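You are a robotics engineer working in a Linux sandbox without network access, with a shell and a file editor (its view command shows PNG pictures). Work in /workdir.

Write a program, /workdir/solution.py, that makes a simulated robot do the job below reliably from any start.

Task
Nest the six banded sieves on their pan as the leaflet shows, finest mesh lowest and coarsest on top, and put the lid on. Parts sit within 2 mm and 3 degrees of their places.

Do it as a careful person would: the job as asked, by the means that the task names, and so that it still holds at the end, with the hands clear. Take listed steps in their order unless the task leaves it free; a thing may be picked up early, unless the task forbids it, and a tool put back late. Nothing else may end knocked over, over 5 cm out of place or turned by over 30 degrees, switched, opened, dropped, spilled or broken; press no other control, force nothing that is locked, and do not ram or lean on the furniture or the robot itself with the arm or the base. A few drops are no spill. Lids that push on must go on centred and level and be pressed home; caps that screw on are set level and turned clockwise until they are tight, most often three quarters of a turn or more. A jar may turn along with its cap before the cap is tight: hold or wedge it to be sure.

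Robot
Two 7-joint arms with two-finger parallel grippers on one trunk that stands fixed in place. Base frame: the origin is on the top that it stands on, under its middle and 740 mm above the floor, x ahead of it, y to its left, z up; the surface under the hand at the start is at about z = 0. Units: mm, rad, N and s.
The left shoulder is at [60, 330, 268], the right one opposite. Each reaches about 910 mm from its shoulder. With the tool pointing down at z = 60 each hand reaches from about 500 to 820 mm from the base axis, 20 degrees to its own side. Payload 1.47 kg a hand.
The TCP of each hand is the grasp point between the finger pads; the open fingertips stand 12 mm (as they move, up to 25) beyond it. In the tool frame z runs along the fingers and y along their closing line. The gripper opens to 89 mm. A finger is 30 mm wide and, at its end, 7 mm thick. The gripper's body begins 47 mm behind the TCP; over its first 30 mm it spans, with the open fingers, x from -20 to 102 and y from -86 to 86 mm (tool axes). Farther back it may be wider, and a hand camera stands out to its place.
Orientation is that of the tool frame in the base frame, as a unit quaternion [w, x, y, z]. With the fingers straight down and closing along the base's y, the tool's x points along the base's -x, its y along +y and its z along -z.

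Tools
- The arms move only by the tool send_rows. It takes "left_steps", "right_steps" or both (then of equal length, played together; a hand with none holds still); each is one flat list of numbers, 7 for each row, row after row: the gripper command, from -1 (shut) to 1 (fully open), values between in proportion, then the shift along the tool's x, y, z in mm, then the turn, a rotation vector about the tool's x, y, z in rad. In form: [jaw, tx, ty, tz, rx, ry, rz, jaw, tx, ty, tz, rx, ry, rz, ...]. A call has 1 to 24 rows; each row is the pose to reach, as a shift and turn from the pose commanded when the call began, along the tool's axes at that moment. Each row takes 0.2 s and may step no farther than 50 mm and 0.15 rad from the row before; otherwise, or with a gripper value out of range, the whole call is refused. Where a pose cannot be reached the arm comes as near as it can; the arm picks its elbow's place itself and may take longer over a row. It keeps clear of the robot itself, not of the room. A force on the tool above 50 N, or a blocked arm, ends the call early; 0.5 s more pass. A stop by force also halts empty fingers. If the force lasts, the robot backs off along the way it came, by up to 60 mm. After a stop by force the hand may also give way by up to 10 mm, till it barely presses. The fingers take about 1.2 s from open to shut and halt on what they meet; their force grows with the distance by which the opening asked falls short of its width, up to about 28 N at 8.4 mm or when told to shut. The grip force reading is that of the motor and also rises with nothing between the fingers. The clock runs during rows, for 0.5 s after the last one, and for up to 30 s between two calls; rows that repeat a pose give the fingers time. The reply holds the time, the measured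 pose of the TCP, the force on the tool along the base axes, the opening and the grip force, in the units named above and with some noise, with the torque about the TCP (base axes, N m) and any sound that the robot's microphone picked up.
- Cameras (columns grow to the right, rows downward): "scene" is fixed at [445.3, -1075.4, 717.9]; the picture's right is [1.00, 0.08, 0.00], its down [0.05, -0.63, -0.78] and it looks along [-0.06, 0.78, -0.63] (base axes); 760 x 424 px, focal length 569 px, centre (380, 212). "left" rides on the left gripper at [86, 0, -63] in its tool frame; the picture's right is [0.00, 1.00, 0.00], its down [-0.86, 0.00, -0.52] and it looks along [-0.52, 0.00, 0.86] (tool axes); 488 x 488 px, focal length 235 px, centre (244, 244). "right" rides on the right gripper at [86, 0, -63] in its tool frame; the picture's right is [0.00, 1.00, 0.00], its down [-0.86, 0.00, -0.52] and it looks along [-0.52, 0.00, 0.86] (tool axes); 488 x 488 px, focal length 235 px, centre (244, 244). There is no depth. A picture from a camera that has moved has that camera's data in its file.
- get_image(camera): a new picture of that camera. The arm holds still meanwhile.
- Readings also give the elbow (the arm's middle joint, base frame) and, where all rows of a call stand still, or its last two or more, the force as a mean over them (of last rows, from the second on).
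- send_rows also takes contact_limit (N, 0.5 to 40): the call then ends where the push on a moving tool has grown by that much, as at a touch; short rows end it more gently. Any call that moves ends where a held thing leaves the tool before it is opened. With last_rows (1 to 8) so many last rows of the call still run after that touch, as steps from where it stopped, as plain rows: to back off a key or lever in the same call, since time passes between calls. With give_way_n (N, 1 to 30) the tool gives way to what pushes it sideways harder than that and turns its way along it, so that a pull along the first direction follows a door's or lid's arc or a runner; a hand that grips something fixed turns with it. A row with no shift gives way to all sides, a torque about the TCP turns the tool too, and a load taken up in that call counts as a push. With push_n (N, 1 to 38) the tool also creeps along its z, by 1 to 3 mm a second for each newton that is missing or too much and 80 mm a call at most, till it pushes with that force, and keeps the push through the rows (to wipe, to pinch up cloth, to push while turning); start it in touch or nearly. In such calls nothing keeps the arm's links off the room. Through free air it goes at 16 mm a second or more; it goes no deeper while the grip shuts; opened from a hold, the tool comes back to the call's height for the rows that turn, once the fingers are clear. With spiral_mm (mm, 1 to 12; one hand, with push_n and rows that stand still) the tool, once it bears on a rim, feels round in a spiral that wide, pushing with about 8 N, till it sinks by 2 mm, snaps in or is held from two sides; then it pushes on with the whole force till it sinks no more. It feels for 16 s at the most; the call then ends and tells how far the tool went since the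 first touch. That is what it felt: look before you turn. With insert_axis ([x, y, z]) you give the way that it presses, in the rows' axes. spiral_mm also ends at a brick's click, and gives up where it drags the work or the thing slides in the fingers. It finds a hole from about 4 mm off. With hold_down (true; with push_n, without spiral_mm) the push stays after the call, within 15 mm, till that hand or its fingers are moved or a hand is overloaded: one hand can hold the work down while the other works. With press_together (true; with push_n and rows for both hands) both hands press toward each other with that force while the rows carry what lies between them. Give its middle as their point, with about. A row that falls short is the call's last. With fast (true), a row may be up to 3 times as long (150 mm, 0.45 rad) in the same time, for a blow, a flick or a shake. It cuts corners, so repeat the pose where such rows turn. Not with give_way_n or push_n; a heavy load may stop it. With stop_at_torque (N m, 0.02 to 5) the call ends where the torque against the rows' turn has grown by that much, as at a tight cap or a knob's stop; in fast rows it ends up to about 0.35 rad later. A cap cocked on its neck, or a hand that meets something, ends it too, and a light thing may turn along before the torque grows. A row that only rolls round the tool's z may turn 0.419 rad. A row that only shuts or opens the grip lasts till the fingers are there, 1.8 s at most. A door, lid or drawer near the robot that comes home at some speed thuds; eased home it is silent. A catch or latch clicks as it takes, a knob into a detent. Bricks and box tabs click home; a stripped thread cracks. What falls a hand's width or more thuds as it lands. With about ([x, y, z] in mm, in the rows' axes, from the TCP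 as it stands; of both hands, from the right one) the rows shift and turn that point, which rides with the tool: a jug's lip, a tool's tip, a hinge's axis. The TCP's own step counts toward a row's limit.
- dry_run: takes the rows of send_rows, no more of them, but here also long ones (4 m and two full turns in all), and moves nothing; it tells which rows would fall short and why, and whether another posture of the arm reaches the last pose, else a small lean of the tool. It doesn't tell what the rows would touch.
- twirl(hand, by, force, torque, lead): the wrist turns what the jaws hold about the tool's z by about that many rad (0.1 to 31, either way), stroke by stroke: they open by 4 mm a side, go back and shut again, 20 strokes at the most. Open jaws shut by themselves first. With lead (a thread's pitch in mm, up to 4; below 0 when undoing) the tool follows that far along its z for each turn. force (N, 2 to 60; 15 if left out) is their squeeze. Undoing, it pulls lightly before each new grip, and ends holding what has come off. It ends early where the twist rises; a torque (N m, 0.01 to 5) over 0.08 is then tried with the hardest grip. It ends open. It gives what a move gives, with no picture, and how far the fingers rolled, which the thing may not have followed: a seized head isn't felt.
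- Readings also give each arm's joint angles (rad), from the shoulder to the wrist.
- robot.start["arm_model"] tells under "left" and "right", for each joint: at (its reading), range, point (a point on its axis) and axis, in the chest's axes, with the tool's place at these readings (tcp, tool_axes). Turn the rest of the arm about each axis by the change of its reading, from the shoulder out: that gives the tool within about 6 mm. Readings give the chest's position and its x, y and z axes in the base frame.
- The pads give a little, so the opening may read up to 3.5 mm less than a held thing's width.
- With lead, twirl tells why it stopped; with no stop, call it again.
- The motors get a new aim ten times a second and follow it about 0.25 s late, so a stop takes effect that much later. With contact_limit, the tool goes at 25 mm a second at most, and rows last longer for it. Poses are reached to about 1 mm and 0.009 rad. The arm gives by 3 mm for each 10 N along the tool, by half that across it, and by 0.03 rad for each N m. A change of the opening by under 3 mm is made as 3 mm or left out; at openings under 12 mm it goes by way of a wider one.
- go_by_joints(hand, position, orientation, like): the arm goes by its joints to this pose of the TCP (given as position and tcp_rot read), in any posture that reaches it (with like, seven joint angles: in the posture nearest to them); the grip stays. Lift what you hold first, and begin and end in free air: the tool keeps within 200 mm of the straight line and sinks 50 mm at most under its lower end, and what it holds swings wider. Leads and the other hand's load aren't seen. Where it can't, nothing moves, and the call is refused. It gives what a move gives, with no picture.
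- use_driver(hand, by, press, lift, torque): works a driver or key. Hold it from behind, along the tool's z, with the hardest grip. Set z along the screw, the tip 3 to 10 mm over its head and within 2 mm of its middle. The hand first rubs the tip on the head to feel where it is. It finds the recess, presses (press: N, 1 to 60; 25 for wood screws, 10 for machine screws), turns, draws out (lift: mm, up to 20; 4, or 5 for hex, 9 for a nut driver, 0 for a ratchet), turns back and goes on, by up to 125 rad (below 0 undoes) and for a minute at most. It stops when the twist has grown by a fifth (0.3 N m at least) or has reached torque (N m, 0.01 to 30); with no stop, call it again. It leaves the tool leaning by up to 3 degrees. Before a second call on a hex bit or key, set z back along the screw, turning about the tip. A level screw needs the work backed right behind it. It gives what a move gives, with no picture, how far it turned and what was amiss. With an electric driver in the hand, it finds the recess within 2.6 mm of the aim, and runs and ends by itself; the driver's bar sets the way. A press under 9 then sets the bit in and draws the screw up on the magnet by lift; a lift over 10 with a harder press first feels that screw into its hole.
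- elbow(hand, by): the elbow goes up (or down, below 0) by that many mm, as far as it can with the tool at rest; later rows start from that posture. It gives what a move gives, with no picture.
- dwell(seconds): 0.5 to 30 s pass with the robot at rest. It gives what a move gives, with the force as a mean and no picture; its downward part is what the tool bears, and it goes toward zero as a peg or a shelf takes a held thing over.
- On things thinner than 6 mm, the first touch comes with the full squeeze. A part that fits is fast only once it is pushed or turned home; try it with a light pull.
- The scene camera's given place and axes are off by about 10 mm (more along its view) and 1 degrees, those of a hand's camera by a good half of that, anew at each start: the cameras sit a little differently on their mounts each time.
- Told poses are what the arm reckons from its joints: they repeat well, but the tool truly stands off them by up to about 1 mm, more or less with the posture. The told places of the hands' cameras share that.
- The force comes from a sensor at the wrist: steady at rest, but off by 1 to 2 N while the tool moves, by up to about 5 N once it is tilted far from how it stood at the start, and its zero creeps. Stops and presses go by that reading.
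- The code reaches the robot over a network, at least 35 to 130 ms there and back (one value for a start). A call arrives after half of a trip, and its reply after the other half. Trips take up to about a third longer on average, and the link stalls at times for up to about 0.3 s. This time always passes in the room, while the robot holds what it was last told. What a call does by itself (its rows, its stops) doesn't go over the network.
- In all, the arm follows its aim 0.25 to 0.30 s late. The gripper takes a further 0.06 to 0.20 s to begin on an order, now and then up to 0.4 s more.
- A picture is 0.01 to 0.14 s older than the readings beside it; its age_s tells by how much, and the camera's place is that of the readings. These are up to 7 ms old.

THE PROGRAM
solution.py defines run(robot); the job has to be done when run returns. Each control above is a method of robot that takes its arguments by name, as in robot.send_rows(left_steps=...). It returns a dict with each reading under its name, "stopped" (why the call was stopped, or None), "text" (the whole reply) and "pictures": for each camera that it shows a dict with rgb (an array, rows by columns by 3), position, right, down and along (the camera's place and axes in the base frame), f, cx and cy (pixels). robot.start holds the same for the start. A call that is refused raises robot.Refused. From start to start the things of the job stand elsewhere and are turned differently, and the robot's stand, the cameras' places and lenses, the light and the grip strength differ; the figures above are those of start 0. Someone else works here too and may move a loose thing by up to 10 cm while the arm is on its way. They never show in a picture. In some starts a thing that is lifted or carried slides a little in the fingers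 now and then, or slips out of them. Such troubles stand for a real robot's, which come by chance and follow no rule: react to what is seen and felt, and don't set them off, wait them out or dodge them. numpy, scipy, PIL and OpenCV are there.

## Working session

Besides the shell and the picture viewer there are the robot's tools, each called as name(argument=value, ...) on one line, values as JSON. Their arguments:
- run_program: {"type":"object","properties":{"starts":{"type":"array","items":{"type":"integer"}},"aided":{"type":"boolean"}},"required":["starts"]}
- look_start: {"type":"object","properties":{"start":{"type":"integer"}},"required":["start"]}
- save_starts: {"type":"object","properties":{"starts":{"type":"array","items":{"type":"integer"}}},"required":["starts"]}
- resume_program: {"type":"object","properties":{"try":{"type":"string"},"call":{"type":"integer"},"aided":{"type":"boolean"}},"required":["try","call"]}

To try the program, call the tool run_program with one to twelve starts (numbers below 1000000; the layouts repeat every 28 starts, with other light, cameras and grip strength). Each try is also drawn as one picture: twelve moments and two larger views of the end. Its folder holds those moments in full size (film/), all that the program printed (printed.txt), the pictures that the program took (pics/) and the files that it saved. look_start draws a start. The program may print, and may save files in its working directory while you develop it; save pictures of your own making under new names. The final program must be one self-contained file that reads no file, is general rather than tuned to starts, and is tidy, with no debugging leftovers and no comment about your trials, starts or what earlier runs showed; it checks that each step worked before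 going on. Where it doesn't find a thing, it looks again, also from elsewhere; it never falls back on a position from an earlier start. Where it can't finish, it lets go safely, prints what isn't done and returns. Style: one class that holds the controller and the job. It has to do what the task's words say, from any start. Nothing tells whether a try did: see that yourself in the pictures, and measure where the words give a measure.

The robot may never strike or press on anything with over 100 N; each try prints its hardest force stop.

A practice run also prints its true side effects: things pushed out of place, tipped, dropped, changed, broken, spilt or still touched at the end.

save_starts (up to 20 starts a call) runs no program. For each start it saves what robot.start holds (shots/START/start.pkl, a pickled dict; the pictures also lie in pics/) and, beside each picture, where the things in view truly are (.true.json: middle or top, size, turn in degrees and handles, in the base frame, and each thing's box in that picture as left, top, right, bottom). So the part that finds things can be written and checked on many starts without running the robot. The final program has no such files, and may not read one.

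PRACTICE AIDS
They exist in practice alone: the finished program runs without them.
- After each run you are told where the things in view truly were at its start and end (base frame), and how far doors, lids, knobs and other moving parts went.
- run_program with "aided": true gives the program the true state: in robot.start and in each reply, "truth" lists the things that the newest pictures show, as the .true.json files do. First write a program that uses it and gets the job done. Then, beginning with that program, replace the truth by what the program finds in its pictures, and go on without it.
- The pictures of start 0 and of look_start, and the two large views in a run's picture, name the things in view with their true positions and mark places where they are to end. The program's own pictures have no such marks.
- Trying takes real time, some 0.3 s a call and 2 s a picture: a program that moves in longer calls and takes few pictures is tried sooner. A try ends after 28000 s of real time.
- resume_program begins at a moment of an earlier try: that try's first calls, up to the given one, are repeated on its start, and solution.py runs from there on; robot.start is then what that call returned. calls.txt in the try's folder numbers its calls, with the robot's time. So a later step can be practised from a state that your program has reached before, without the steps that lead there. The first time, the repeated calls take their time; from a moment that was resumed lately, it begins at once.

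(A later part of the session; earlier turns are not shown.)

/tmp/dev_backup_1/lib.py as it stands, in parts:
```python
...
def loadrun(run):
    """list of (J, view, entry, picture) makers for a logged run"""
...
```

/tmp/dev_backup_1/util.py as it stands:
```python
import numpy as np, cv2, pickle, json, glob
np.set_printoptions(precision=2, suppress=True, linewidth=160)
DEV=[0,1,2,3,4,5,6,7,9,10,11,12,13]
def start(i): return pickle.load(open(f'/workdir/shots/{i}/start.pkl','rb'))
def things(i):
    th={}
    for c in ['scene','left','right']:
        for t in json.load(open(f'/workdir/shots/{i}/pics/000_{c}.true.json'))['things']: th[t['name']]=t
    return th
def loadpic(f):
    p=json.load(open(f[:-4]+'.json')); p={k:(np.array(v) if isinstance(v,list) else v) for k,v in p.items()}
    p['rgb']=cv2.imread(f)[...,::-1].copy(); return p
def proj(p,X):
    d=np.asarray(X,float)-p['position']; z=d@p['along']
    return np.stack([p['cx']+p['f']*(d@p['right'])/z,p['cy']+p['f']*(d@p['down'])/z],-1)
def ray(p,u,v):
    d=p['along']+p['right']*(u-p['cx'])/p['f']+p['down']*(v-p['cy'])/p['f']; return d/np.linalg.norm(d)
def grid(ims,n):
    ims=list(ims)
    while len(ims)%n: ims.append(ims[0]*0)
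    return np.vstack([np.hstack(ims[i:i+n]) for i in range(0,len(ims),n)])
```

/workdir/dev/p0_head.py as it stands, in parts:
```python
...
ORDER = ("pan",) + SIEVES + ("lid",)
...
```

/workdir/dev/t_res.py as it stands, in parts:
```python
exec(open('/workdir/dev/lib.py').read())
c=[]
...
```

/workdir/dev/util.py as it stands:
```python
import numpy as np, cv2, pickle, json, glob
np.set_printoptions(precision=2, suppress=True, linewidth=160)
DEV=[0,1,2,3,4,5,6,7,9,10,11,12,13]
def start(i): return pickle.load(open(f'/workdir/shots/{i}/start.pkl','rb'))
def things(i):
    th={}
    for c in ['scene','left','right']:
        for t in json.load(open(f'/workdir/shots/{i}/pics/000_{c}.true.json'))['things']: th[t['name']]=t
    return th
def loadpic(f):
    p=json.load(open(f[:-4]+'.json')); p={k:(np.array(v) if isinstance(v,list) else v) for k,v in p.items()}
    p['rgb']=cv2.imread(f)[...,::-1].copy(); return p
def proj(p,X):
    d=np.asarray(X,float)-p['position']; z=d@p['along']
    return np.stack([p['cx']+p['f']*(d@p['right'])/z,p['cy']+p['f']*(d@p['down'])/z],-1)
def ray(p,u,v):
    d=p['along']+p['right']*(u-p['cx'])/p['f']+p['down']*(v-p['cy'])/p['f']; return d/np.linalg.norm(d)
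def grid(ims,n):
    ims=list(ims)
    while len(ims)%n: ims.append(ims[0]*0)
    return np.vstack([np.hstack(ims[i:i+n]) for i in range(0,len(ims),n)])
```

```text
 #215 t289.6 send r p[301.5, -265.4, 309.8] q[0.01, 0.996, 0.087, 0.004] F[0.1, -0.2, -0.6] o41.4 J[ 0.23 -0.81  0.03  2.46  0.    1.48  0.08]  
 #216 look right
    note lid c[ 300.48 -264.7   213.82] tilt[0.87 1.1 ] seen 1.00 found 0.95 TRUE [300.0, -265.0, 220.0] tilt 1 err [0.58 0.42 0.32]
RESULT lid A miss [ 0.19  0.15 -1.5 ] abs 1.82 tilt [0.87 1.1 ] below [-1.31  0.88] [300.0, -265.0, 220.0]
The sieves are nested on their pan, with the lid on.

start 12: the program ran to its end; ended at 366 s after 226 calls; force stops 0; side effects: none; picture: runs/008_start12/film.png
truly, at the start (base frame, mm): red-banded sieve middle [434.0, -156.0, 19.0], turned -84.0 degrees; blue-banded sieve middle [337.0, 376.0, 19.0], turned 14.0 degrees; yellow-banded sieve middle [234.0, -95.0, 19.0], turned 84.0 degrees; green-banded sieve middle [439.0, 205.0, 19.0], turned -126.0 degrees; white-banded sieve middle [191.0, -237.0, 19.0], turned 104.0 degrees; black-banded sieve middle [423.0, 8.0, 19.0], turned 29.0 degrees; small sieve lid middle [397.0, -347.0, 17.0], turned -136.0 degrees; sieve stack leaflet middle [633.0, 97.0, 133.0], turned -90.0 degrees; small sieve pan middle [275.0, 50.0, 15.0], turned -90.0 degrees; moisture tin middle [690.0, -430.0, 19.0], turned -90.0 degrees
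truly, at the end (base frame, mm): red-banded sieve middle [276.0, 52.0, 41.0], turned -56.0 degrees; blue-banded sieve middle [275.0, 53.0, 72.0], turned 43.0 degrees; yellow-banded sieve middle [276.0, 53.0, 102.0], turned 87.0 degrees; green-banded sieve middle [276.0, 53.0, 132.0], turned -115.0 degrees; white-banded sieve middle [277.0, 52.0, 163.0], turned 83.0 degrees; black-banded sieve middle [276.0, 53.0, 194.0], turned 47.0 degrees; small sieve lid middle [277.0, 51.0, 222.0], turned -66.0 degrees; small sieve pan middle [276.0, 53.0, 15.0], turned -97.0 degrees; sieve stack leaflet middle [633.0, 97.0, 133.0], turned -90.0 degrees
.3, 0.6] o21.7 J[ 0.97 -0.13  0.09  2.15 -0.01  1.09  0.01] stopped in row 2 (right hand): the force on the tool changed 
 #215 look scene
PRESS E 20N pressed z 242.0 touch z 242.2 [('pan', 15.0, 0), ('red', 41.0, 0), ('blue', 72.0, 1), ('yellow', 102.0, 1), ('green', 132.0, 1), ('white', 163.0, 0), ('black', 194.0, 0), ('lid', 222.0, 0)]
 #216 t353.7 send r p[277.2, 53.2, 242.0] q[0.002, 0.865, 0.501, 0.021] F[-1.6, -1.4, 8.0] o21.7 J[ 0.97 -0.13  0.1   2.15 -0.01  1.09  0.02]  
 #217 t354.7 send r p[277.1, 52.1, 242.7] q[0.007, 0.865, 0.501, 0.021] F[-0.2, -0.2, -0.8] o21.7 J[ 0.96 -0.13  0.1   2.15 -0.02  1.1   0.02]  
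 #218 t355.8 send r p[277.0, 52.5, 242.5] q[0.005, 0.865, 0.501, 0.02] F[0.1, -0.4, -0.1] o21.7 J[ 0.96 -0.13  0.1   2.15 -0.02  1.09  0.02] stopped in row 3 (right hand): the force on the tool changed 
 #219 look scene
PRESS E circle10 pressed z 242.0 touch z 242.5 [('pan', 15.0, 0), ('red', 41.0, 0), ('blue', 72.0, 0), ('yellow', 102.0, 0), ('green', 132.0, 0), ('white', 163.0, 1), ('black', 194.0, 1), ('lid', 222.0, 1)]
 #220 t360.7 send r p[277.5, 55.0, 241.3] q[0.0, 0.864, 0.503, 0.021] F[-2.3, -1.8, 20.2] o21.7 J[ 0.94 -0.13  0.12  2.15 -0.01  1.08  0.01]  
 #221 t361.6 send r p[276.8, 53.9, 241.6] q[0.001, 0.866, 0.499, 0.021] F[-0.1, 1.4, 5.6] o21.7 J[ 0.94 -0.13  0.12  2.15 -0.01  1.09  0.02]  
 #222 t362.8 send r p[276.6, 52.9, 241.6] q[0.001, 0.866, 0.499, 0.02] F[-0.1, 0.5, 0.6] o21.7 J[ 0.94 -0.13  0.12  2.15 -0.01  1.09  0.02] stopped in row 3 (right hand): the force on the tool changed 
 #223 look scene
PRESS E twist20 pressed z 241.3 touch z 241.6 [('pan', 15.0, 0), ('red', 41.0, 0), ('blue', 72.0, 0), ('yellow', 102.0, 0), ('green', 132.0, 0), ('white', 163.0, 1), ('black', 194.0, 1), ('lid', 222.0, 1)]
    release lid c[277.03  53.89 211.89] tilt[-0.12 -0.75] seen 0.00 found 0.00 TRUE [277.0, 52.0, 222.0] tilt 1 err [ 0.01  1.81 -3.61]
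 #224 t364.2 send r p[277.5, 51.9, 241.5] q[0.007, 0.866, 0.499, 0.021] F[-0.2, 0.5, -0.2] o41.6 J[ 0.94 -0.13  0.12  2.15 -0.02  1.09  0.03]  
 #225 t366.0 send r p[277.8, 51.3, 311.4] q[0.007, 0.866, 0.499, 0.021] F[-0.2, -0.2, -0.1] o41.6 J[ 0.93 -0.16  0.13  1.98 -0.01  1.29  0.02]  
 #226 look right
    note lid c[276.09  52.95 217.21] tilt[-0.49  0.07] seen 1.00 found 0.79 TRUE [277.0, 51.0, 222.0] tilt 1 err [-0.97  1.96  1.71]
RESULT lid E miss [0.13 1.06 1.86] abs 5.21 tilt [-0.49  0.07] below [ 0.37 -0.14] [277.0, 51.0, 222.0]
The sieves are nested on their pan, with the lid on.

start 41: the program ran to its end; ended at 366 s after 248 calls; force stops 0; side effects: none; picture: runs/008_start41/film.png
truly, at the start (base frame, mm): red-banded sieve middle [421.0, -382.0, 19.0], turned -25.0 degrees; blue-banded sieve middle [127.0, 3.0, 19.0], turned 170.0 degrees; yellow-banded sieve middle [256.0, -404.0, 19.0], turned -76.0 degrees; green-banded sieve middle [338.0, -4.0, 19.0], turned -165.0 degrees; white-banded sieve middle [209.0, -552.0, 19.0], turned -108.0 degrees; black-banded sieve middle [409.0, -155.0, 19.0], turned 101.0 degrees; small sieve lid middle [534.0, -557.0, 17.0], turned -50.0 degrees; sieve stack leaflet middle [634.0, -150.0, 133.0], turned -95.0 degrees; small sieve pan middle [275.0, -250.0, 15.0], turned -90.0 degrees
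truly, at the end (base frame, mm): red-banded sieve middle [275.0, -250.0, 41.0], turned -66.0 degrees; blue-banded sieve middle [274.0, -250.0, 72.0], turned 106.0 degrees; yellow-banded sieve middle [275.0, -250.0, 102.0], turned -50.0 degrees; green-banded sieve middle [275.0, -250.0, 132.0], turned 174.0 degrees; white-banded sieve middle [276.0, -250.0, 162.0], turned -29.0 degrees; black-banded sieve middle [276.0, -250.0, 192.0], turned 104.0 degrees; small sieve lid middle [276.0, -249.0, 219.0], turned 9.0 degrees; small sieve pan middle [275.0, -250.0, 15.0], turned -90.0 degrees; sieve stack leaflet middle [634.0, -150.0, 133.0], turned -95.0 degrees
  0.01  2.71  0.01  1.33 -0.01] stopped in row 3 (right hand): the force on the tool changed 
 #237 look scene
PRESS A 20N pressed z 240.4 touch z 240.6 [('pan', 15.0, 0), ('red', 41.0, 0), ('blue', 72.0, 1), ('yellow', 102.0, 1), ('green', 132.0, 1), ('white', 162.0, 1), ('black', 193.0, 1), ('lid', 220.0, 1)]
 #238 t353.0 send r p[276.5, -249.7, 240.7] q[-0.003, 0.985, 0.175, 0.006] F[-0.3, -1.9, 9.4] o21.6 J[ 0.34 -0.91  0.01  2.71  0.01  1.33 -0.01]  
 #239 t354.1 send r p[275.0, -250.2, 241.2] q[-0.001, 0.985, 0.174, 0.004] F[-0.1, 0.9, -0.9] o21.6 J[ 0.34 -0.91  0.01  2.71  0.01  1.33 -0.01]  
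 #240 t355.5 send r p[275.4, -250.4, 240.5] q[-0.002, 0.985, 0.174, 0.005] F[-0.3, 0.5, 0.7] o21.6 J[ 0.34 -0.92  0.01  2.71  0.01  1.33 -0.01] stopped in row 4 (right hand): the force on the tool changed 
 #241 look scene
PRESS A circle10 pressed z 240.7 touch z 240.5 [('pan', 15.0, 0), ('red', 41.0, 0), ('blue', 72.0, 1), ('yellow', 102.0, 1), ('green', 132.0, 1), ('white', 162.0, 1), ('black', 193.0, 1), ('lid', 220.0, 1)]
 #242 t360.5 send r p[277.4, -249.1, 239.1] q[-0.001, 0.984, 0.181, 0.008] F[-3.0, -2.1, 18.9] o21.6 J[ 0.34 -0.91  0.02  2.72  0.01  1.32 -0.02]  
 #243 t361.6 send r p[276.5, -249.5, 239.1] q[-0.001, 0.984, 0.176, 0.009] F[0.5, 1.4, 3.6] o21.6 J[ 0.33 -0.92  0.02  2.72  0.02  1.32 -0.02]  
 #244 t362.8 send r p[276.5, -249.5, 239.1] q[-0.001, 0.984, 0.176, 0.007] F[-0.2, 0.4, 0.5] o21.6 J[ 0.33 -0.91  0.02  2.72  0.02  1.32 -0.01] stopped in row 3 (right hand): the force on the tool changed 
 #245 look scene
PRESS A twist20 pressed z 239.1 touch z 239.1 [('pan', 15.0, 0), ('red', 41.0, 0), ('blue', 72.0, 1), ('yellow', 102.0, 1), ('green', 132.0, 1), ('white', 162.0, 1), ('black', 192.0, 1), ('lid', 219.0, 1)]
    release lid c[ 276.99 -249.36  210.17] tilt[0.07 0.05] seen 0.00 found 0.00 TRUE [277.0, -250.0, 219.0] tilt 1 err [-0.01  0.65 -2.33]
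 #246 t364.4 send r p[275.5, -250.1, 239.1] q[-0.001, 0.984, 0.176, 0.007] F[-0.5, 0.6, 0.1] o41.6 J[ 0.33 -0.92  0.02  2.72  0.01  1.33 -0.01]  
 #247 t366.3 send r p[275.6, -250.0, 308.9] q[-0.001, 0.984, 0.176, 0.007] F[-0.5, 0.7, 0.2] o41.6 J[ 0.33 -0.89  0.02  2.51  0.01  1.51 -0.02]  
 #248 look right
    note lid c[ 276.09 -249.61  212.9 ] tilt[1.1  0.53] seen 1.00 found 1.00 TRUE [276.0, -249.0, 219.0] tilt 1 err [ 0.22 -0.55  0.4 ]
RESULT lid A miss [0.79 0.17 0.89] abs 0.90 tilt [1.1  0.53] below [-0.   -0.01] [276.0, -249.0, 219.0]
The sieves are nested on their pan, with the lid on.

start 28: the program ran to its end; ended at 298 s after 194 calls; force stops 0; side effects: none; picture: runs/008_start28/film.png
truly, at the start (base frame, mm): red-banded sieve middle [496.0, -139.0, 19.0], turned -85.0 degrees; blue-banded sieve middle [112.0, 80.0, 19.0], turned 132.0 degrees; yellow-banded sieve middle [270.0, -344.0, 19.0], turned 49.0 degrees; green-banded sieve middle [392.0, -9.0, 19.0], turned 32.0 degrees; white-banded sieve middle [392.0, -559.0, 19.0], turned 40.0 degrees; black-banded sieve middle [166.0, -76.0, 19.0], turned -73.0 degrees; small sieve lid middle [678.0, -406.0, 17.0], turned 113.0 degrees; sieve stack leaflet middle [581.0, 65.0, 133.0], turned -43.0 degrees; small sieve pan middle [301.0, -194.0, 15.0], turned -45.0 degrees
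truly, at the end (base frame, mm): red-banded sieve middle [303.0, -194.0, 41.0], turned -92.0 degrees; blue-banded sieve middle [303.0, -194.0, 71.0], turned 66.0 degrees; yellow-banded sieve middle [303.0, -194.0, 102.0], turned 57.0 degrees; green-banded sieve middle [303.0, -194.0, 133.0], turned 21.0 degrees; white-banded sieve middle [304.0, -194.0, 164.0], turned 99.0 degrees; black-banded sieve middle [304.0, -193.0, 196.0], turned -116.0 degrees; small sieve lid middle [303.0, -194.0, 223.0], turned 154.0 degrees; small sieve pan middle [303.0, -194.0, 15.0], turned -49.0 degrees; sealed sample jar middle [311.0, 410.0, 57.0], turned -25.0 degrees; sieve stack leaflet middle [581.0, 65.0, 133.0], turned -43.0 degrees
21.6 J[ 0.48 -0.7   0.03  2.6   0.02  1.23 -0.03] stopped in row 3 (right hand): the force on the tool changed 
 #183 look scene
PRESS E 20N pressed z 243.0 touch z 243.3 [('pan', 15.0, 0), ('red', 41.0, 0), ('blue', 71.0, 0), ('yellow', 102.0, 1), ('green', 133.0, 1), ('white', 164.0, 1), ('black', 196.0, 1), ('lid', 223.0, 1)]
 #184 t284.8 send r p[304.8, -192.4, 243.0] q[0.001, 0.966, 0.26, 0.007] F[-1.1, -1.4, 9.6] o21.6 J[ 0.48 -0.7   0.03  2.6   0.02  1.23 -0.03]  
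 #185 t285.8 send r p[303.4, -192.8, 243.6] q[0.001, 0.966, 0.26, 0.003] F[0.2, 0.4, -0.6] o21.6 J[ 0.48 -0.69  0.03  2.59  0.02  1.24 -0.03]  
 #186 t287.1 send r p[303.9, -192.6, 243.3] q[0.001, 0.966, 0.259, 0.004] F[-0.2, 0.1, 0.5] o21.6 J[ 0.48 -0.69  0.03  2.59  0.02  1.23 -0.03] stopped in row 4 (right hand): the force on the tool changed 
 #187 look scene
PRESS E circle10 pressed z 243.0 touch z 243.3 [('pan', 15.0, 0), ('red', 41.0, 0), ('blue', 71.0, 0), ('yellow', 102.0, 1), ('green', 133.0, 1), ('white', 164.0, 1), ('black', 196.0, 0), ('lid', 223.0, 0)]
 #188 t292.1 send r p[306.3, -191.9, 242.0] q[0.0, 0.965, 0.264, 0.008] F[-1.6, -0.2, 19.2] o21.6 J[ 0.47 -0.69  0.04  2.6   0.02  1.22 -0.04]  
 #189 t293.1 send r p[304.8, -192.9, 242.2] q[0.001, 0.965, 0.261, 0.007] F[0.8, 1.1, 3.8] o21.6 J[ 0.47 -0.7   0.04  2.6   0.02  1.23 -0.04]  
 #190 t294.3 send r p[303.9, -193.2, 242.2] q[0.001, 0.966, 0.26, 0.007] F[0.3, 0.4, 0.8] o21.6 J[ 0.47 -0.7   0.04  2.6   0.02  1.23 -0.04] stopped in row 3 (right hand): the force on the tool changed 
 #191 look scene
PRESS E twist20 pressed z 242.0 touch z 242.2 [('pan', 15.0, 0), ('red', 41.0, 0), ('blue', 71.0, 0), ('yellow', 102.0, 1), ('green', 133.0, 1), ('white', 164.0, 1), ('black', 196.0, 0), ('lid', 223.0, 0)]
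    release lid c[ 303.25 -193.75  213.81] tilt[-0.18 -0.38] seen 0.00 found 0.00 TRUE [303.0, -194.0, 223.0] tilt 0 err [ 0.23  0.21 -2.69]
 #192 t296.0 send r p[303.8, -193.2, 242.2] q[0.001, 0.966, 0.26, 0.007] F[-0.1, 0.6, 0.3] o41.6 J[ 0.47 -0.7   0.04  2.6   0.02  1.23 -0.04]  
 #193 t297.9 send r p[304.2, -193.1, 312.5] q[0.001, 0.966, 0.26, 0.004] F[0.0, 0.2, 0.3] o41.6 J[ 0.46 -0.7   0.04  2.4   0.02  1.43 -0.04]  
 #194 look right
    note lid c[ 303.29 -193.64  217.18] tilt[1.14 1.3 ] seen 1.00 found 0.97 TRUE [303.0, -194.0, 223.0] tilt 0 err [0.42 0.51 0.68]
RESULT lid E miss [ 0.73 -0.01  0.43] abs 5.18 tilt [1.14 1.3 ] below [0.05 0.68] [303.0, -194.0, 223.0]
The sieves are nested on their pan, with the lid on.

start 30: the program ran to its end; ended at 346 s after 220 calls; force stops 0; side effects: none; picture: runs/008_start30/film.png
truly, at the start (base frame, mm): red-banded sieve middle [496.0, -224.0, 19.0], turned 81.0 degrees; blue-banded sieve middle [116.0, -106.0, 19.0], turned -70.0 degrees; yellow-banded sieve middle [323.0, -375.0, 19.0], turned -142.0 degrees; green-banded sieve middle [327.0, -49.0, 19.0], turned -136.0 degrees; white-banded sieve middle [514.0, -523.0, 19.0], turned -121.0 degrees; black-banded sieve middle [207.0, 32.0, 19.0], turned 27.0 degrees; small sieve lid middle [731.0, -296.0, 17.0], turned 68.0 degrees; sieve stack leaflet middle [565.0, 50.0, 133.0], turned -49.0 degrees; small sieve pan middle [301.0, -194.0, 15.0], turned -45.0 degrees
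truly, at the end (base frame, mm): red-banded sieve middle [303.0, -193.0, 41.0], turned 83.0 degrees; blue-banded sieve middle [303.0, -193.0, 71.0], turned -123.0 degrees; yellow-banded sieve middle [303.0, -193.0, 101.0], turned -100.0 degrees; green-banded sieve middle [303.0, -194.0, 131.0], turned -167.0 degrees; white-banded sieve middle [303.0, -194.0, 162.0], turned -75.0 degrees; black-banded sieve middle [303.0, -194.0, 192.0], turned -8.0 degrees; small sieve lid middle [303.0, -195.0, 219.0], turned 108.0 degrees; small sieve pan middle [303.0, -193.0, 15.0], turned -51.0 degrees; sieve stack leaflet middle [565.0, 50.0, 133.0], turned -49.0 degrees; sealed sample jar middle [311.0, 410.0, 57.0], turned -25.0 degrees
.48 -0.7   0.03  2.6   0.02  1.23 -0.03] stopped in row 4 (right hand): the force on the tool changed 
 #209 look scene
PRESS E 20N pressed z 240.7 touch z 240.9 [('pan', 15.0, 0), ('red', 41.0, 0), ('blue', 71.0, 1), ('yellow', 101.0, 1), ('green', 131.0, 1), ('white', 162.0, 1), ('black', 194.0, 2), ('lid', 221.0, 2)]
 #210 t332.8 send r p[302.5, -193.9, 240.8] q[0.001, 0.965, 0.261, 0.004] F[-1.2, 1.3, 7.9] o21.4 J[ 0.48 -0.7   0.03  2.6   0.02  1.23 -0.03]  
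 #211 t333.8 send r p[301.6, -195.1, 241.3] q[0.0, 0.966, 0.26, 0.002] F[-0.1, 0.4, -0.2] o21.4 J[ 0.47 -0.7   0.03  2.6   0.02  1.24 -0.03]  
 #212 t335.2 send r p[301.9, -195.0, 241.0] q[0.001, 0.966, 0.26, 0.003] F[-0.2, 0.0, 1.0] o21.4 J[ 0.47 -0.7   0.03  2.6   0.02  1.23 -0.03] stopped in row 4 (right hand): the force on the tool changed 
 #213 look scene
PRESS E circle10 pressed z 240.8 touch z 241.0 [('pan', 15.0, 0), ('red', 41.0, 0), ('blue', 71.0, 0), ('yellow', 101.0, 0), ('green', 131.0, 0), ('white', 162.0, 1), ('black', 194.0, 1), ('lid', 221.0, 1)]
 #214 t340.1 send r p[304.0, -192.9, 238.3] q[0.002, 0.965, 0.264, 0.003] F[-3.4, -0.3, 18.0] o21.4 J[ 0.47 -0.69  0.04  2.6   0.02  1.22 -0.04]  
 #215 t341.1 send r p[302.2, -194.9, 238.6] q[0.001, 0.966, 0.259, 0.002] F[1.3, 1.7, 2.7] o21.4 J[ 0.47 -0.7   0.04  2.61  0.02  1.23 -0.04]  
 #216 t342.2 send r p[302.0, -195.0, 238.5] q[0.001, 0.966, 0.259, 0.002] F[-0.3, 0.9, 1.4] o21.4 J[ 0.47 -0.7   0.04  2.61  0.02  1.23 -0.04] stopped in row 3 (right hand): the force on the tool changed 
 #217 look scene
PRESS E twist20 pressed z 238.3 touch z 238.5 [('pan', 15.0, 0), ('red', 41.0, 0), ('blue', 71.0, 0), ('yellow', 101.0, 0), ('green', 131.0, 0), ('white', 162.0, 0), ('black', 192.0, 0), ('lid', 219.0, 0)]
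    release lid c[ 302.22 -194.73  209.79] tilt[ 0.01 -0.41] seen 0.00 found 0.00 TRUE [303.0, -195.0, 219.0] tilt 0 err [-0.78  0.23 -2.71]
 #218 t343.6 send r p[302.0, -195.0, 238.5] q[0.001, 0.966, 0.259, 0.002] F[-0.8, 0.2, 0.4] o41.6 J[ 0.47 -0.7   0.04  2.61  0.02  1.23 -0.04]  
 #219 t345.4 send r p[301.7, -194.8, 308.6] q[0.001, 0.966, 0.259, 0.002] F[-0.2, -0.2, 0.2] o41.6 J[ 0.46 -0.7   0.04  2.41  0.02  1.43 -0.04]  
 #220 look right
    note lid c[ 302.77 -194.2   213.27] tilt[1.21 0.73] seen 1.00 found 0.98 TRUE [303.0, -195.0, 219.0] tilt 0 err [-0.09  0.88  0.77]
RESULT lid E miss [ 1.03  0.82 -1.3 ] abs 1.27 tilt [1.21 0.73] below [0.31 0.65] [303.0, -195.0, 219.0]
The sieves are nested on their pan, with the lid on.

start 33: the program ran to its end; ended at 292 s after 203 calls; force stops 0; side effects: none; picture: runs/008_start33/film.png
truly, at the start (base frame, mm): red-banded sieve middle [428.0, -295.0, 19.0], turned 101.0 degrees; blue-banded sieve middle [405.0, -28.0, 19.0], turned -173.0 degrees; yellow-banded sieve middle [290.0, -180.0, 19.0], turned -91.0 degrees; green-banded sieve middle [370.0, 163.0, 19.0], turned -147.0 degrees; white-banded sieve middle [235.0, -361.0, 19.0], turned -91.0 degrees; black-banded sieve middle [214.0, 116.0, 19.0], turned -113.0 degrees; small sieve lid middle [377.0, -448.0, 17.0], turned -118.0 degrees; sieve stack leaflet middle [613.0, 12.0, 133.0], turned -92.0 degrees; small sieve pan middle [275.0, -50.0, 15.0], turned -90.0 degrees
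truly, at the end (base frame, mm): red-banded sieve middle [276.0, -50.0, 42.0], turned 122.0 degrees; blue-banded sieve middle [276.0, -51.0, 73.0], turned 177.0 degrees; yellow-banded sieve middle [276.0, -50.0, 103.0], turned -92.0 degrees; green-banded sieve middle [276.0, -49.0, 133.0], turned 180.0 degrees; white-banded sieve middle [276.0, -48.0, 163.0], turned 5.0 degrees; black-banded sieve middle [277.0, -47.0, 194.0], turned -130.0 degrees; small sieve lid middle [277.0, -47.0, 222.0], turned -50.0 degrees; small sieve pan middle [276.0, -50.0, 15.0], turned -90.0 degrees; sieve stack leaflet middle [613.0, 12.0, 133.0], turned -92.0 degrees
 o21.8 J[ 0.85 -0.42  0.06  2.41  0.02  1.12  0.04] stopped in row 3 (right hand): the force on the tool changed 
 #192 look scene
PRESS A 20N pressed z 242.7 touch z 243.4 [('pan', 15.0, 0), ('red', 42.0, 1), ('blue', 73.0, 1), ('yellow', 103.0, 1), ('green', 133.0, 1), ('white', 164.0, 0), ('black', 194.0, 1), ('lid', 222.0, 0)]
 #193 t279.0 send r p[276.7, -45.6, 242.8] q[-0.004, 0.906, 0.422, 0.018] F[-1.0, -1.3, 8.9] o21.8 J[ 0.85 -0.42  0.07  2.41  0.02  1.11  0.03]  
 #194 t280.0 send r p[276.3, -46.7, 243.3] q[0.0, 0.906, 0.423, 0.016] F[0.2, -0.4, -0.6] o21.8 J[ 0.85 -0.42  0.07  2.41  0.01  1.12  0.04]  
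 #195 t281.1 send r p[276.4, -46.3, 243.2] q[0.0, 0.906, 0.423, 0.015] F[0.2, -0.7, 0.5] o21.8 J[ 0.85 -0.41  0.07  2.41  0.02  1.12  0.04] stopped in row 3 (right hand): the force on the tool changed 
 #196 look scene
PRESS A circle10 pressed z 242.8 touch z 243.2 [('pan', 15.0, 0), ('red', 42.0, 1), ('blue', 73.0, 1), ('yellow', 103.0, 1), ('green', 133.0, 1), ('white', 164.0, 0), ('black', 194.0, 1), ('lid', 222.0, 0)]
 #197 t286.0 send r p[278.4, -44.7, 240.9] q[-0.001, 0.904, 0.427, 0.016] F[-1.5, -2.2, 20.1] o21.8 J[ 0.83 -0.41  0.08  2.41  0.02  1.11  0.02]  
 #198 t287.0 send r p[277.4, -45.8, 241.2] q[-0.002, 0.906, 0.423, 0.015] F[0.3, 1.0, 4.5] o21.8 J[ 0.83 -0.41  0.08  2.41  0.03  1.11  0.02]  
 #199 t288.2 send r p[277.1, -46.2, 241.4] q[-0.001, 0.906, 0.423, 0.014] F[0.6, 0.4, 0.4] o21.8 J[ 0.83 -0.41  0.09  2.41  0.02  1.12  0.02] stopped in row 3 (right hand): the force on the tool changed 
 #200 look scene
PRESS A twist20 pressed z 240.9 touch z 241.4 [('pan', 15.0, 0), ('red', 42.0, 1), ('blue', 73.0, 1), ('yellow', 103.0, 1), ('green', 133.0, 1), ('white', 164.0, 0), ('black', 194.0, 1), ('lid', 222.0, 1)]
    release lid c[277.15 -46.91 211.62] tilt[0.12 0.02] seen 0.00 found 0.00 TRUE [276.0, -48.0, 222.0] tilt 1 err [ 1.16  1.09 -3.88]
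 #201 t289.9 send r p[276.6, -46.9, 241.0] q[-0.001, 0.906, 0.423, 0.014] F[0.3, -0.2, 0.2] o41.5 J[ 0.83 -0.41  0.09  2.41  0.02  1.12  0.02]  
 #202 t291.7 send r p[276.4, -46.6, 310.9] q[-0.001, 0.906, 0.423, 0.014] F[0.3, -0.1, -0.1] o41.5 J[ 0.82 -0.44  0.09  2.23  0.03  1.32  0.02]  
 #203 look right
    note lid c[276.41 -47.14 215.57] tilt[2.05 0.86] seen 1.00 found 0.92 TRUE [277.0, -47.0, 222.0] tilt 1 err [-0.36 -0.05  0.07]
RESULT lid A miss [ 0.79  1.15 -0.22] abs 3.57 tilt [2.05 0.86] below [ 0.1  -0.82] [277.0, -47.0, 222.0]
The sieves are nested on their pan, with the lid on.

start 35: the program ran to its end; ended at 267 s after 186 calls; force stops 0; side effects: none; picture: runs/008_start35/film.png
truly, at the start (base frame, mm): red-banded sieve middle [239.0, -418.0, 19.0], turned -129.0 degrees; blue-banded sieve middle [322.0, 112.0, 19.0], turned -165.0 degrees; yellow-banded sieve middle [426.0, -183.0, 19.0], turned 116.0 degrees; green-banded sieve middle [537.0, 6.0, 19.0], turned -79.0 degrees; white-banded sieve middle [151.0, -622.0, 19.0], turned 71.0 degrees; small sieve lid middle [382.0, -683.0, 17.0], turned 63.0 degrees; sealed sample jar middle [710.0, 170.0, 57.0], turned -70.0 degrees; sieve stack leaflet middle [640.0, -315.0, 133.0], turned -93.0 degrees; sealed sample jar middle [690.0, 280.0, 57.0], turned -90.0 degrees; small sieve pan middle [275.0, -250.0, 15.0], turned -90.0 degrees
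truly, at the end (base frame, mm): red-banded sieve middle [276.0, -249.0, 42.0], turned -80.0 degrees; blue-banded sieve middle [276.0, -250.0, 72.0], turned 151.0 degrees; yellow-banded sieve middle [276.0, -249.0, 103.0], turned 114.0 degrees; green-banded sieve middle [276.0, -250.0, 133.0], turned -90.0 degrees; white-banded sieve middle [276.0, -250.0, 163.0], turned 159.0 degrees; black-banded sieve middle [276.0, -250.0, 193.0], turned 91.0 degrees; small sieve lid middle [275.0, -250.0, 221.0], turned 121.0 degrees; small sieve pan middle [276.0, -249.0, 15.0], turned -91.0 degrees; sieve stack leaflet middle [640.0, -315.0, 133.0], turned -93.0 degrees
 2.71  0.02  1.34 -0.02] stopped in row 3 (right hand): the force on the tool changed 
 #175 look scene
PRESS A 20N pressed z 242.8 touch z 243.1 [('pan', 15.0, 0), ('red', 42.0, 1), ('blue', 73.0, 0), ('yellow', 103.0, 1), ('green', 134.0, 1), ('white', 165.0, 0), ('black', 196.0, 1), ('lid', 223.0, 1)]
 #176 t254.1 send r p[275.8, -249.9, 243.1] q[-0.006, 0.985, 0.173, 0.008] F[-0.5, -1.6, 7.8] o21.8 J[ 0.33 -0.92  0.01  2.71  0.02  1.33 -0.02]  
 #177 t255.2 send r p[274.5, -250.7, 243.5] q[-0.006, 0.985, 0.173, 0.006] F[0.2, 0.2, -0.3] o21.8 J[ 0.33 -0.92  0.01  2.71  0.02  1.34 -0.02]  
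 #178 t256.5 send r p[274.8, -250.6, 243.1] q[-0.007, 0.985, 0.173, 0.007] F[0.3, 0.1, 0.7] o21.8 J[ 0.33 -0.92  0.01  2.71  0.02  1.34 -0.02] stopped in row 4 (right hand): the force on the tool changed 
 #179 look scene
PRESS A circle10 pressed z 243.1 touch z 243.1 [('pan', 15.0, 0), ('red', 42.0, 1), ('blue', 73.0, 0), ('yellow', 103.0, 1), ('green', 134.0, 1), ('white', 165.0, 0), ('black', 196.0, 1), ('lid', 223.0, 1)]
 #180 t261.4 send r p[277.4, -249.5, 240.7] q[-0.005, 0.984, 0.179, 0.008] F[-3.8, -1.6, 19.1] o21.8 J[ 0.33 -0.91  0.02  2.71  0.02  1.32 -0.03]  
 #181 t262.5 send r p[275.8, -250.2, 240.4] q[-0.007, 0.984, 0.176, 0.008] F[0.7, 0.3, 3.0] o21.8 J[ 0.33 -0.92  0.02  2.72  0.02  1.33 -0.02]  
 #182 t263.6 send r p[275.8, -250.2, 240.4] q[-0.006, 0.984, 0.175, 0.006] F[0.0, 0.5, 1.0] o21.8 J[ 0.33 -0.92  0.02  2.71  0.02  1.33 -0.02] stopped in row 3 (right hand): the force on the tool changed 
 #183 look scene
PRESS A twist20 pressed z 240.7 touch z 240.4 [('pan', 15.0, 0), ('red', 42.0, 1), ('blue', 72.0, 0), ('yellow', 103.0, 1), ('green', 133.0, 1), ('white', 163.0, 1), ('black', 193.0, 1), ('lid', 221.0, 1)]
    release lid c[ 275.85 -249.93  211.72] tilt[-0.2  -0.15] seen 0.00 found 0.00 TRUE [275.0, -250.0, 221.0] tilt 1 err [ 0.82  0.05 -2.78]
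 #184 t265.1 send r p[275.8, -250.2, 240.4] q[-0.006, 0.984, 0.175, 0.006] F[-0.1, -0.1, 0.9] o41.6 J[ 0.33 -0.92  0.02  2.71  0.02  1.33 -0.02]  
 #185 t266.9 send r p[275.9, -250.1, 310.4] q[-0.006, 0.984, 0.175, 0.006] F[0.1, -0.1, 0.1] o41.6 J[ 0.32 -0.89  0.01  2.5   0.02  1.51 -0.02]  
 #186 look right
    note lid c[ 274.89 -250.5   214.68] tilt[ 0.09 -0.47] seen 1.00 found 0.93 TRUE [275.0, -250.0, 221.0] tilt 1 err [-0.1  -0.56  0.18]
RESULT lid A miss [ 0.2   0.98 -2.65] abs 2.68 tilt [ 0.09 -0.47] below [-0.01  0.03] [275.0, -250.0, 221.0]
The sieves are nested on their pan, with the lid on.
```

```bash
cd /workdir; for s in 1 6 9 11 12 41 28 30 33 35; do echo "== $s"; grep -h PRESS runs/008_start$s/printed.txt | sed -e "s/[(),']//g" -e 's/\.0 / /g' | cut -c1-170; grep -h "Trying again" runs/008_start$s/printed.txt; done
```

```text
== 1
PRESS A none pressed z 245.9 touch z 245.9 [pan 15 0 red 41 1 blue 71 1 yellow 101 1 green 132 0 white 163 0 black 195 0 lid 222 0]
PRESS A 10N pressed z 245.8 touch z 245.9 [pan 15 0 red 41 1 blue 71 1 yellow 101 1 green 132 0 white 163 0 black 195 0 lid 222 0]
PRESS A twist10 pressed z 243.9 touch z 244 [pan 15 0 red 41 0 blue 71 0 yellow 101 0 green 132 0 white 163 1 black 194 0 lid 222 1]
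PRESS A 20N pressed z 243.8 touch z 243.9 [pan 15 0 red 41 0 blue 71 0 yellow 101 0 green 132 0 white 163 1 black 194 0 lid 222 0]
PRESS A circle10 pressed z 243.9 touch z 244.2 [pan 15 0 red 41 0 blue 71 0 yellow 101 0 green 132 0 white 163 1 black 194 0 lid 222 1]
PRESS A twist20 pressed z 241.4 touch z 241.5 [pan 15 0 red 41 0 blue 71 0 yellow 101 0 green 132 1 white 163 1 black 194 0 lid 222 0]
Trying again: the red part isn't where it was.
Trying again: the lid part slipped out of the fingers.
== 6
PRESS A none pressed z 243.3 touch z 243.3 [pan 15 0 red 42 1 blue 72 1 yellow 102 1 green 132 1 white 162 1 black 192 1 lid 220 0]
PRESS A 10N pressed z 242.8 touch z 242.9 [pan 15 0 red 42 1 blue 72 1 yellow 102 1 green 132 1 white 162 1 black 192 1 lid 219 0]
PRESS A twist10 pressed z 240.6 touch z 241 [pan 15 0 red 42 1 blue 72 1 yellow 102 1 green 132 1 white 162 1 black 192 1 lid 219 1]
PRESS A 20N pressed z 240.8 touch z 241.1 [pan 15 0 red 42 1 blue 72 1 yellow 102 1 green 132 1 white 162 1 black 192 1 lid 219 1]
PRESS A circle10 pressed z 240.8 touch z 240.9 [pan 15 0 red 42 1 blue 72 1 yellow 102 1 green 132 1 white 162 1 black 192 1 lid 219 1]
PRESS A twist20 pressed z 238.6 touch z 238.5 [pan 15 0 red 42 1 blue 72 1 yellow 102 1 green 132 1 white 162 1 black 192 1 lid 219 1]
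Trying again: the lid part slipped out of the fingers.
== 9
PRESS E none pressed z 243.2 touch z 243.3 [pan 15 0 red 41 0 blue 71 0 yellow 101 0 green 131 0 white 161 0 black 193 0 lid 220 0]
PRESS E 10N pressed z 243 touch z 243.2 [pan 15 0 red 41 0 blue 71 0 yellow 101 0 green 131 0 white 161 0 black 193 0 lid 220 0]
PRESS E twist10 pressed z 240.6 touch z 240.5 [pan 15 0 red 41 0 blue 71 0 yellow 101 0 green 131 0 white 161 0 black 192 1 lid 220 1]
PRESS E 20N pressed z 240.3 touch z 240.2 [pan 15 0 red 41 0 blue 71 0 yellow 101 0 green 131 0 white 161 0 black 192 1 lid 219 1]
PRESS E circle10 pressed z 239.9 touch z 240 [pan 15 0 red 41 0 blue 71 0 yellow 101 0 green 131 0 white 161 0 black 192 1 lid 219 1]
PRESS E twist20 pressed z 237.9 touch z 238 [pan 15 0 red 41 0 blue 71 0 yellow 101 0 green 131 0 white 161 0 black 191 0 lid 219 0]
Trying again: not found: white.
Trying again: not found: white.
== 11
PRESS A none pressed z 245.4 touch z 245.4 [pan 15 0 red 41 0 blue 72 0 yellow 102 0 green 133 1 white 163 1 black 195 1 lid 222 1]
PRESS A 10N pressed z 245 touch z 245.2 [pan 15 0 red 41 0 blue 72 0 yellow 102 0 green 133 1 white 163 1 black 194 1 lid 222 1]
PRESS A twist10 pressed z 242.3 touch z 242.3 [pan 15 0 red 41 0 blue 72 0 yellow 102 0 green 133 1 white 163 1 black 194 2 lid 222 2]
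PRESS A 20N pressed z 242.2 touch z 242.4 [pan 15 0 red 41 0 blue 72 0 yellow 102 0 green 133 1 white 163 1 black 194 2 lid 222 2]
PRESS A circle10 pressed z 242.1 touch z 241.8 [pan 15 0 red 41 0 blue 72 0 yellow 102 0 green 133 1 white 163 1 black 193 1 lid 221 2]
PRESS A twist20 pressed z 239.6 touch z 239.8 [pan 15 0 red 41 0 blue 72 1 yellow 102 1 green 133 1 white 163 1 black 193 1 lid 221 1]
Trying again: the red part isn't where it was.
== 12
PRESS E none pressed z 246.4 touch z 246.7 [pan 15 0 red 41 0 blue 72 1 yellow 102 1 green 132 1 white 163 0 black 195 0 lid 223 1]
PRESS E 10N pressed z 246.1 touch z 246.1 [pan 15 0 red 41 0 blue 72 1 yellow 102 1 green 132 1 white 163 0 black 195 0 lid 222 0]
PRESS E twist10 pressed z 242.1 touch z 242.3 [pan 15 0 red 41 0 blue 72 0 yellow 102 0 green 132 0 white 163 1 black 194 1 lid 222 1]
PRESS E 20N pressed z 242 touch z 242.2 [pan 15 0 red 41 0 blue 72 1 yellow 102 1 green 132 1 white 163 0 black 194 0 lid 222 0]
PRESS E circle10 pressed z 242 touch z 242.5 [pan 15 0 red 41 0 blue 72 0 yellow 102 0 green 132 0 white 163 1 black 194 1 lid 222 1]
PRESS E twist20 pressed z 241.3 touch z 241.6 [pan 15 0 red 41 0 blue 72 0 yellow 102 0 green 132 0 white 163 1 black 194 1 lid 222 1]
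Trying again: not found: white.
== 41
PRESS A none pressed z 243.6 touch z 243.5 [pan 15 0 red 41 0 blue 72 0 yellow 102 0 green 132 0 white 162 0 black 193 1 lid 221 1]
PRESS A 10N pressed z 243.3 touch z 243.2 [pan 15 0 red 41 0 blue 72 1 yellow 102 1 green 132 1 white 162 1 black 193 1 lid 221 1]
PRESS A twist10 pressed z 240.7 touch z 241 [pan 15 0 red 41 0 blue 72 1 yellow 102 1 green 132 1 white 162 1 black 193 1 lid 221 1]
PRESS A 20N pressed z 240.4 touch z 240.6 [pan 15 0 red 41 0 blue 72 1 yellow 102 1 green 132 1 white 162 1 black 193 1 lid 220 1]
PRESS A circle10 pressed z 240.7 touch z 240.5 [pan 15 0 red 41 0 blue 72 1 yellow 102 1 green 132 1 white 162 1 black 193 1 lid 220 1]
PRESS A twist20 pressed z 239.1 touch z 239.1 [pan 15 0 red 41 0 blue 72 1 yellow 102 1 green 132 1 white 162 1 black 192 1 lid 219 1]
Trying again: the red part isn't where it was.
Trying again: the stack isn't where it was.
Trying again: the stack isn't where it was.
Trying again: the lid part slipped out of the fingers.
== 28
PRESS E none pressed z 246.2 touch z 246.1 [pan 15 0 red 41 0 blue 71 0 yellow 102 1 green 133 1 white 164 1 black 196 0 lid 223 0]
PRESS E 10N pressed z 245.9 touch z 246 [pan 15 0 red 41 0 blue 71 0 yellow 102 1 green 133 1 white 164 1 black 196 0 lid 223 0]
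PRESS E twist10 pressed z 243.6 touch z 243.8 [pan 15 0 red 41 0 blue 71 0 yellow 102 1 green 133 1 white 164 1 black 196 0 lid 223 0]
PRESS E 20N pressed z 243 touch z 243.3 [pan 15 0 red 41 0 blue 71 0 yellow 102 1 green 133 1 white 164 1 black 196 1 lid 223 1]
PRESS E circle10 pressed z 243 touch z 243.3 [pan 15 0 red 41 0 blue 71 0 yellow 102 1 green 133 1 white 164 1 black 196 0 lid 223 0]
PRESS E twist20 pressed z 242 touch z 242.2 [pan 15 0 red 41 0 blue 71 0 yellow 102 1 green 133 1 white 164 1 black 196 0 lid 223 0]
== 30
PRESS E none pressed z 244.5 touch z 244.4 [pan 15 0 red 41 0 blue 72 1 yellow 102 1 green 132 1 white 163 1 black 194 1 lid 221 1]
PRESS E 10N pressed z 244.1 touch z 243.9 [pan 15 0 red 41 0 blue 72 1 yellow 102 1 green 132 1 white 162 1 black 194 1 lid 221 1]
PRESS E twist10 pressed z 240.9 touch z 240.9 [pan 15 0 red 41 0 blue 72 1 yellow 102 1 green 132 1 white 162 1 black 194 1 lid 221 1]
PRESS E 20N pressed z 240.7 touch z 240.9 [pan 15 0 red 41 0 blue 71 1 yellow 101 1 green 131 1 white 162 1 black 194 2 lid 221 2]
PRESS E circle10 pressed z 240.8 touch z 241 [pan 15 0 red 41 0 blue 71 0 yellow 101 0 green 131 0 white 162 1 black 194 1 lid 221 1]
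PRESS E twist20 pressed z 238.3 touch z 238.5 [pan 15 0 red 41 0 blue 71 0 yellow 101 0 green 131 0 white 162 0 black 192 0 lid 219 0]
== 33
PRESS A none pressed z 246.9 touch z 247 [pan 15 0 red 42 1 blue 73 1 yellow 103 1 green 133 1 white 164 0 black 195 1 lid 223 0]
PRESS A 10N pressed z 245.8 touch z 246.2 [pan 15 0 red 42 1 blue 73 1 yellow 103 1 green 133 1 white 164 1 black 195 0 lid 222 0]
PRESS A twist10 pressed z 242.9 touch z 243.1 [pan 15 0 red 42 1 blue 73 1 yellow 103 1 green 133 1 white 164 0 black 194 1 lid 222 1]
PRESS A 20N pressed z 242.7 touch z 243.4 [pan 15 0 red 42 1 blue 73 1 yellow 103 1 green 133 1 white 164 0 black 194 1 lid 222 0]
PRESS A circle10 pressed z 242.8 touch z 243.2 [pan 15 0 red 42 1 blue 73 1 yellow 103 1 green 133 1 white 164 0 black 194 1 lid 222 0]
PRESS A twist20 pressed z 240.9 touch z 241.4 [pan 15 0 red 42 1 blue 73 1 yellow 103 1 green 133 1 white 164 0 black 194 1 lid 222 1]
== 35
PRESS A none pressed z 246.5 touch z 246.3 [pan 15 0 red 42 1 blue 73 0 yellow 103 1 green 134 1 white 165 0 black 196 1 lid 224 1]
PRESS A 10N pressed z 246 touch z 246.3 [pan 15 0 red 42 1 blue 73 0 yellow 103 1 green 134 1 white 165 0 black 196 1 lid 224 1]
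PRESS A twist10 pressed z 242.9 touch z 243.3 [pan 15 0 red 42 1 blue 73 0 yellow 103 1 green 134 1 white 165 0 black 196 1 lid 223 1]
PRESS A 20N pressed z 242.8 touch z 243.1 [pan 15 0 red 42 1 blue 73 0 yellow 103 1 green 134 1 white 165 0 black 196 1 lid 223 1]
PRESS A circle10 pressed z 243.1 touch z 243.1 [pan 15 0 red 42 1 blue 73 0 yellow 103 1 green 134 1 white 165 0 black 196 1 lid 223 1]
PRESS A twist20 pressed z 240.7 touch z 240.4 [pan 15 0 red 42 1 blue 72 0 yellow 103 1 green 133 1 white 163 1 black 193 1 lid 221 1]
Trying again: the stack isn't where it was.
```

```bash
cd /workdir/dev; cat > t_yaw.py <<'E'
exec(open('/workdir/dev/lib.py').read())
rows=[]
for run in sorted(glob.glob('/workdir/runs/00[678]_*')):
    try: log=loadrun(os.path.basename(run))
    except Exception as ex: print(run,ex); continue
    T={}
    for e in log: T.update(e['true'])
    out=[]
    for a,b in zip(ORDER,ORDER[1:]):
        if a in T and b in T and np.hypot(*(np.subtract(T[a]['centre'],T[b]['centre']))[:2])<5:
            nom={'red':26,'lid':27.5}.get(b,30)
            d=T[b]['centre'][2]-T[a]['centre'][2]-nom
            rows.append((T[b]['yaw']-T[a]['yaw'],d,b=='lid',ORDER.index(b))); out.append((b,rows[-1][0]%360,d))
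    print(os.path.basename(run),out)
R=np.array(rows,float); S=R[R[:,2]==0]
print(len(S),S[:,1].mean(),[round(R[R[:,3]==i,1].mean(),2) for i in range(1,8)])
for N in range(1,65):
    c=np.mean((S[:,1]-S[:,1].mean())*np.exp(1j*N*np.radians(S[:,0])))
    if abs(c)>0.09: print(N,round(abs(c),3),round(np.degrees(np.angle(c))))
E
python3 t_yaw.py
```

```text
006_start0 [('red', 318.0, 0.0), ('blue', 158.0, 0.0), ('yellow', 346.0, 1.0), ('green', 313.0, 1.0), ('white', 88.0, 0.0), ('black', 144.0, 1.0), ('lid', 269.0, 0.5)]
006_start13 [('red', 126.0, 1.0), ('blue', 73.0, 1.0), ('yellow', 201.0, 0.0), ('green', 222.0, 45.0)]
006_start5 [('red', 191.0, 1.0), ('blue', 73.0, 0.0), ('yellow', 91.0, 0.0), ('green', 271.0, 0.0), ('white', 113.0, 0.0), ('black', 330.0, 2.0), ('lid', 52.0, -0.5)]
007_start2 [('red', 136.0, 0.0), ('blue', 155.0, 0.0), ('yellow', 24.0, 0.0), ('green', 315.0, 0.0), ('white', 68.0, 0.0), ('black', 58.0, 2.0), ('lid', 119.0, -0.5)]
007_start4 [('red', 203.0, 0.0), ('blue', 158.0, 0.0), ('yellow', 180.0, 0.0), ('green', 154.0, 1.0), ('white', 226.0, 0.0), ('black', 210.0, 1.0), ('lid', 229.0, -0.5)]
007_start7 [('red', 1.0, 0.0), ('blue', 249.0, 0.0), ('yellow', 317.0, 0.0), ('green', 159.0, 0.0), ('white', 253.0, 1.0), ('black', 299.0, 1.0), ('lid', 33.0, 0.5)]
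008_start1 [('red', 206.0, 0.0), ('blue', 47.0, 0.0), ('yellow', 336.0, 0.0), ('green', 297.0, 1.0), ('white', 208.0, 1.0), ('black', 143.0, 1.0), ('lid', 163.0, 0.5)]
008_start10 []
008_start11 [('red', 206.0, 0.0), ('blue', 82.0, 1.0), ('yellow', 178.0, 0.0), ('green', 277.0, 1.0), ('white', 92.0, 0.0), ('black', 225.0, 0.0), ('lid', 110.0, -0.5)]
008_start12 [('red', 41.0, 0.0), ('blue', 99.0, 1.0), ('yellow', 44.0, 0.0), ('green', 158.0, 0.0), ('white', 198.0, 1.0), ('black', 324.0, 1.0), ('lid', 247.0, 0.5)]
008_start28 [('red', 317.0, 0.0), ('blue', 158.0, 0.0), ('yellow', 351.0, 1.0), ('green', 324.0, 1.0), ('white', 78.0, 1.0), ('black', 145.0, 2.0), ('lid', 270.0, -0.5)]
008_start3 [('red', 46.0, 0.0), ('blue', 226.0, 0.0), ('yellow', 247.0, 0.0)]
008_start30 [('red', 134.0, 0.0), ('blue', 154.0, 0.0), ('yellow', 23.0, 0.0), ('green', 293.0, 0.0), ('white', 92.0, 1.0), ('black', 67.0, 0.0), ('lid', 116.0, -0.5)]
008_start33 [('red', 212.0, 1.0), ('blue', 55.0, 1.0), ('yellow', 91.0, 0.0), ('green', 272.0, 0.0), ('white', 185.0, 0.0), ('black', 225.0, 1.0), ('lid', 80.0, 0.5)]
008_start35 [('red', 11.0, 1.0), ('blue', 231.0, 0.0), ('yellow', 323.0, 1.0), ('green', 156.0, 0.0), ('white', 249.0, 0.0), ('black', 292.0, 0.0), ('lid', 30.0, 0.5)]
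008_start41 [('red', 24.0, 0.0), ('blue', 172.0, 1.0), ('yellow', 204.0, 0.0), ('green', 224.0, 0.0), ('white', 157.0, 0.0), ('black', 133.0, 0.0), ('lid', 265.0, -0.5)]
008_start6 [('red', 51.0, 1.0), ('blue', 180.0, 0.0), ('yellow', 90.0, 0.0), ('green', 271.0, 0.0), ('white', 292.0, 0.0), ('black', 23.0, 0.0), ('lid', 89.0, -0.5)]
008_start9 [('red', 113.0, 0.0), ('blue', 137.0, 0.0), ('yellow', 136.0, 0.0), ('green', 159.0, 0.0), ('white', 135.0, 0.0), ('black', 136.0, 0.0), ('lid', 300.0, 0.5)]
97 0.8247422680412371 [np.float64(0.29), np.float64(0.29), np.float64(0.18), np.float64(3.12), np.float64(0.33), np.float64(0.8), np.float64(-0.03)]
1 0.399 -122
2 0.463 86
3 0.526 -57
4 0.419 167
5 0.397 20
6 0.437 -98
7 0.473 113
8 0.429 -22
9 0.514 -164
10 0.503 55
11 0.387 -82
12 0.38 143
13 0.535 13
14 0.522 -132
15 0.527 77
16 0.466 -118
17 0.373 -178
18 0.485 41
19 0.526 -101
20 0.467 109
21 0.422 -24
22 0.342 -146
23 0.483 65
24 0.502 -72
25 0.447 157
26 0.464 18
27 0.432 -134
28 0.472 98
29 0.422 -39
30 0.453 -174
31 0.541 38
32 0.67 -124
33 0.434 123
34 0.448 -4
35 0.497 -141
36 0.495 66
37 0.51 -68
38 0.399 139
39 0.465 11
40 0.456 -116
41 0.393 108
42 0.412 -38
43 0.517 175
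44 0.455 51
45 0.399 -98
46 0.471 130
47 0.525 -5
48 0.694 -147
49 0.398 67
50 0.441 -52
51 0.402 172
52 0.487 25
53 0.51 -117
54 0.505 107
55 0.543 -31
56 0.454 -165
57 0.486 49
58 0.404 -91
59 0.562 140
60 0.474 1
61 0.532 -140
62 0.467 80
63 0.449 -51
64 0.611 -175
```

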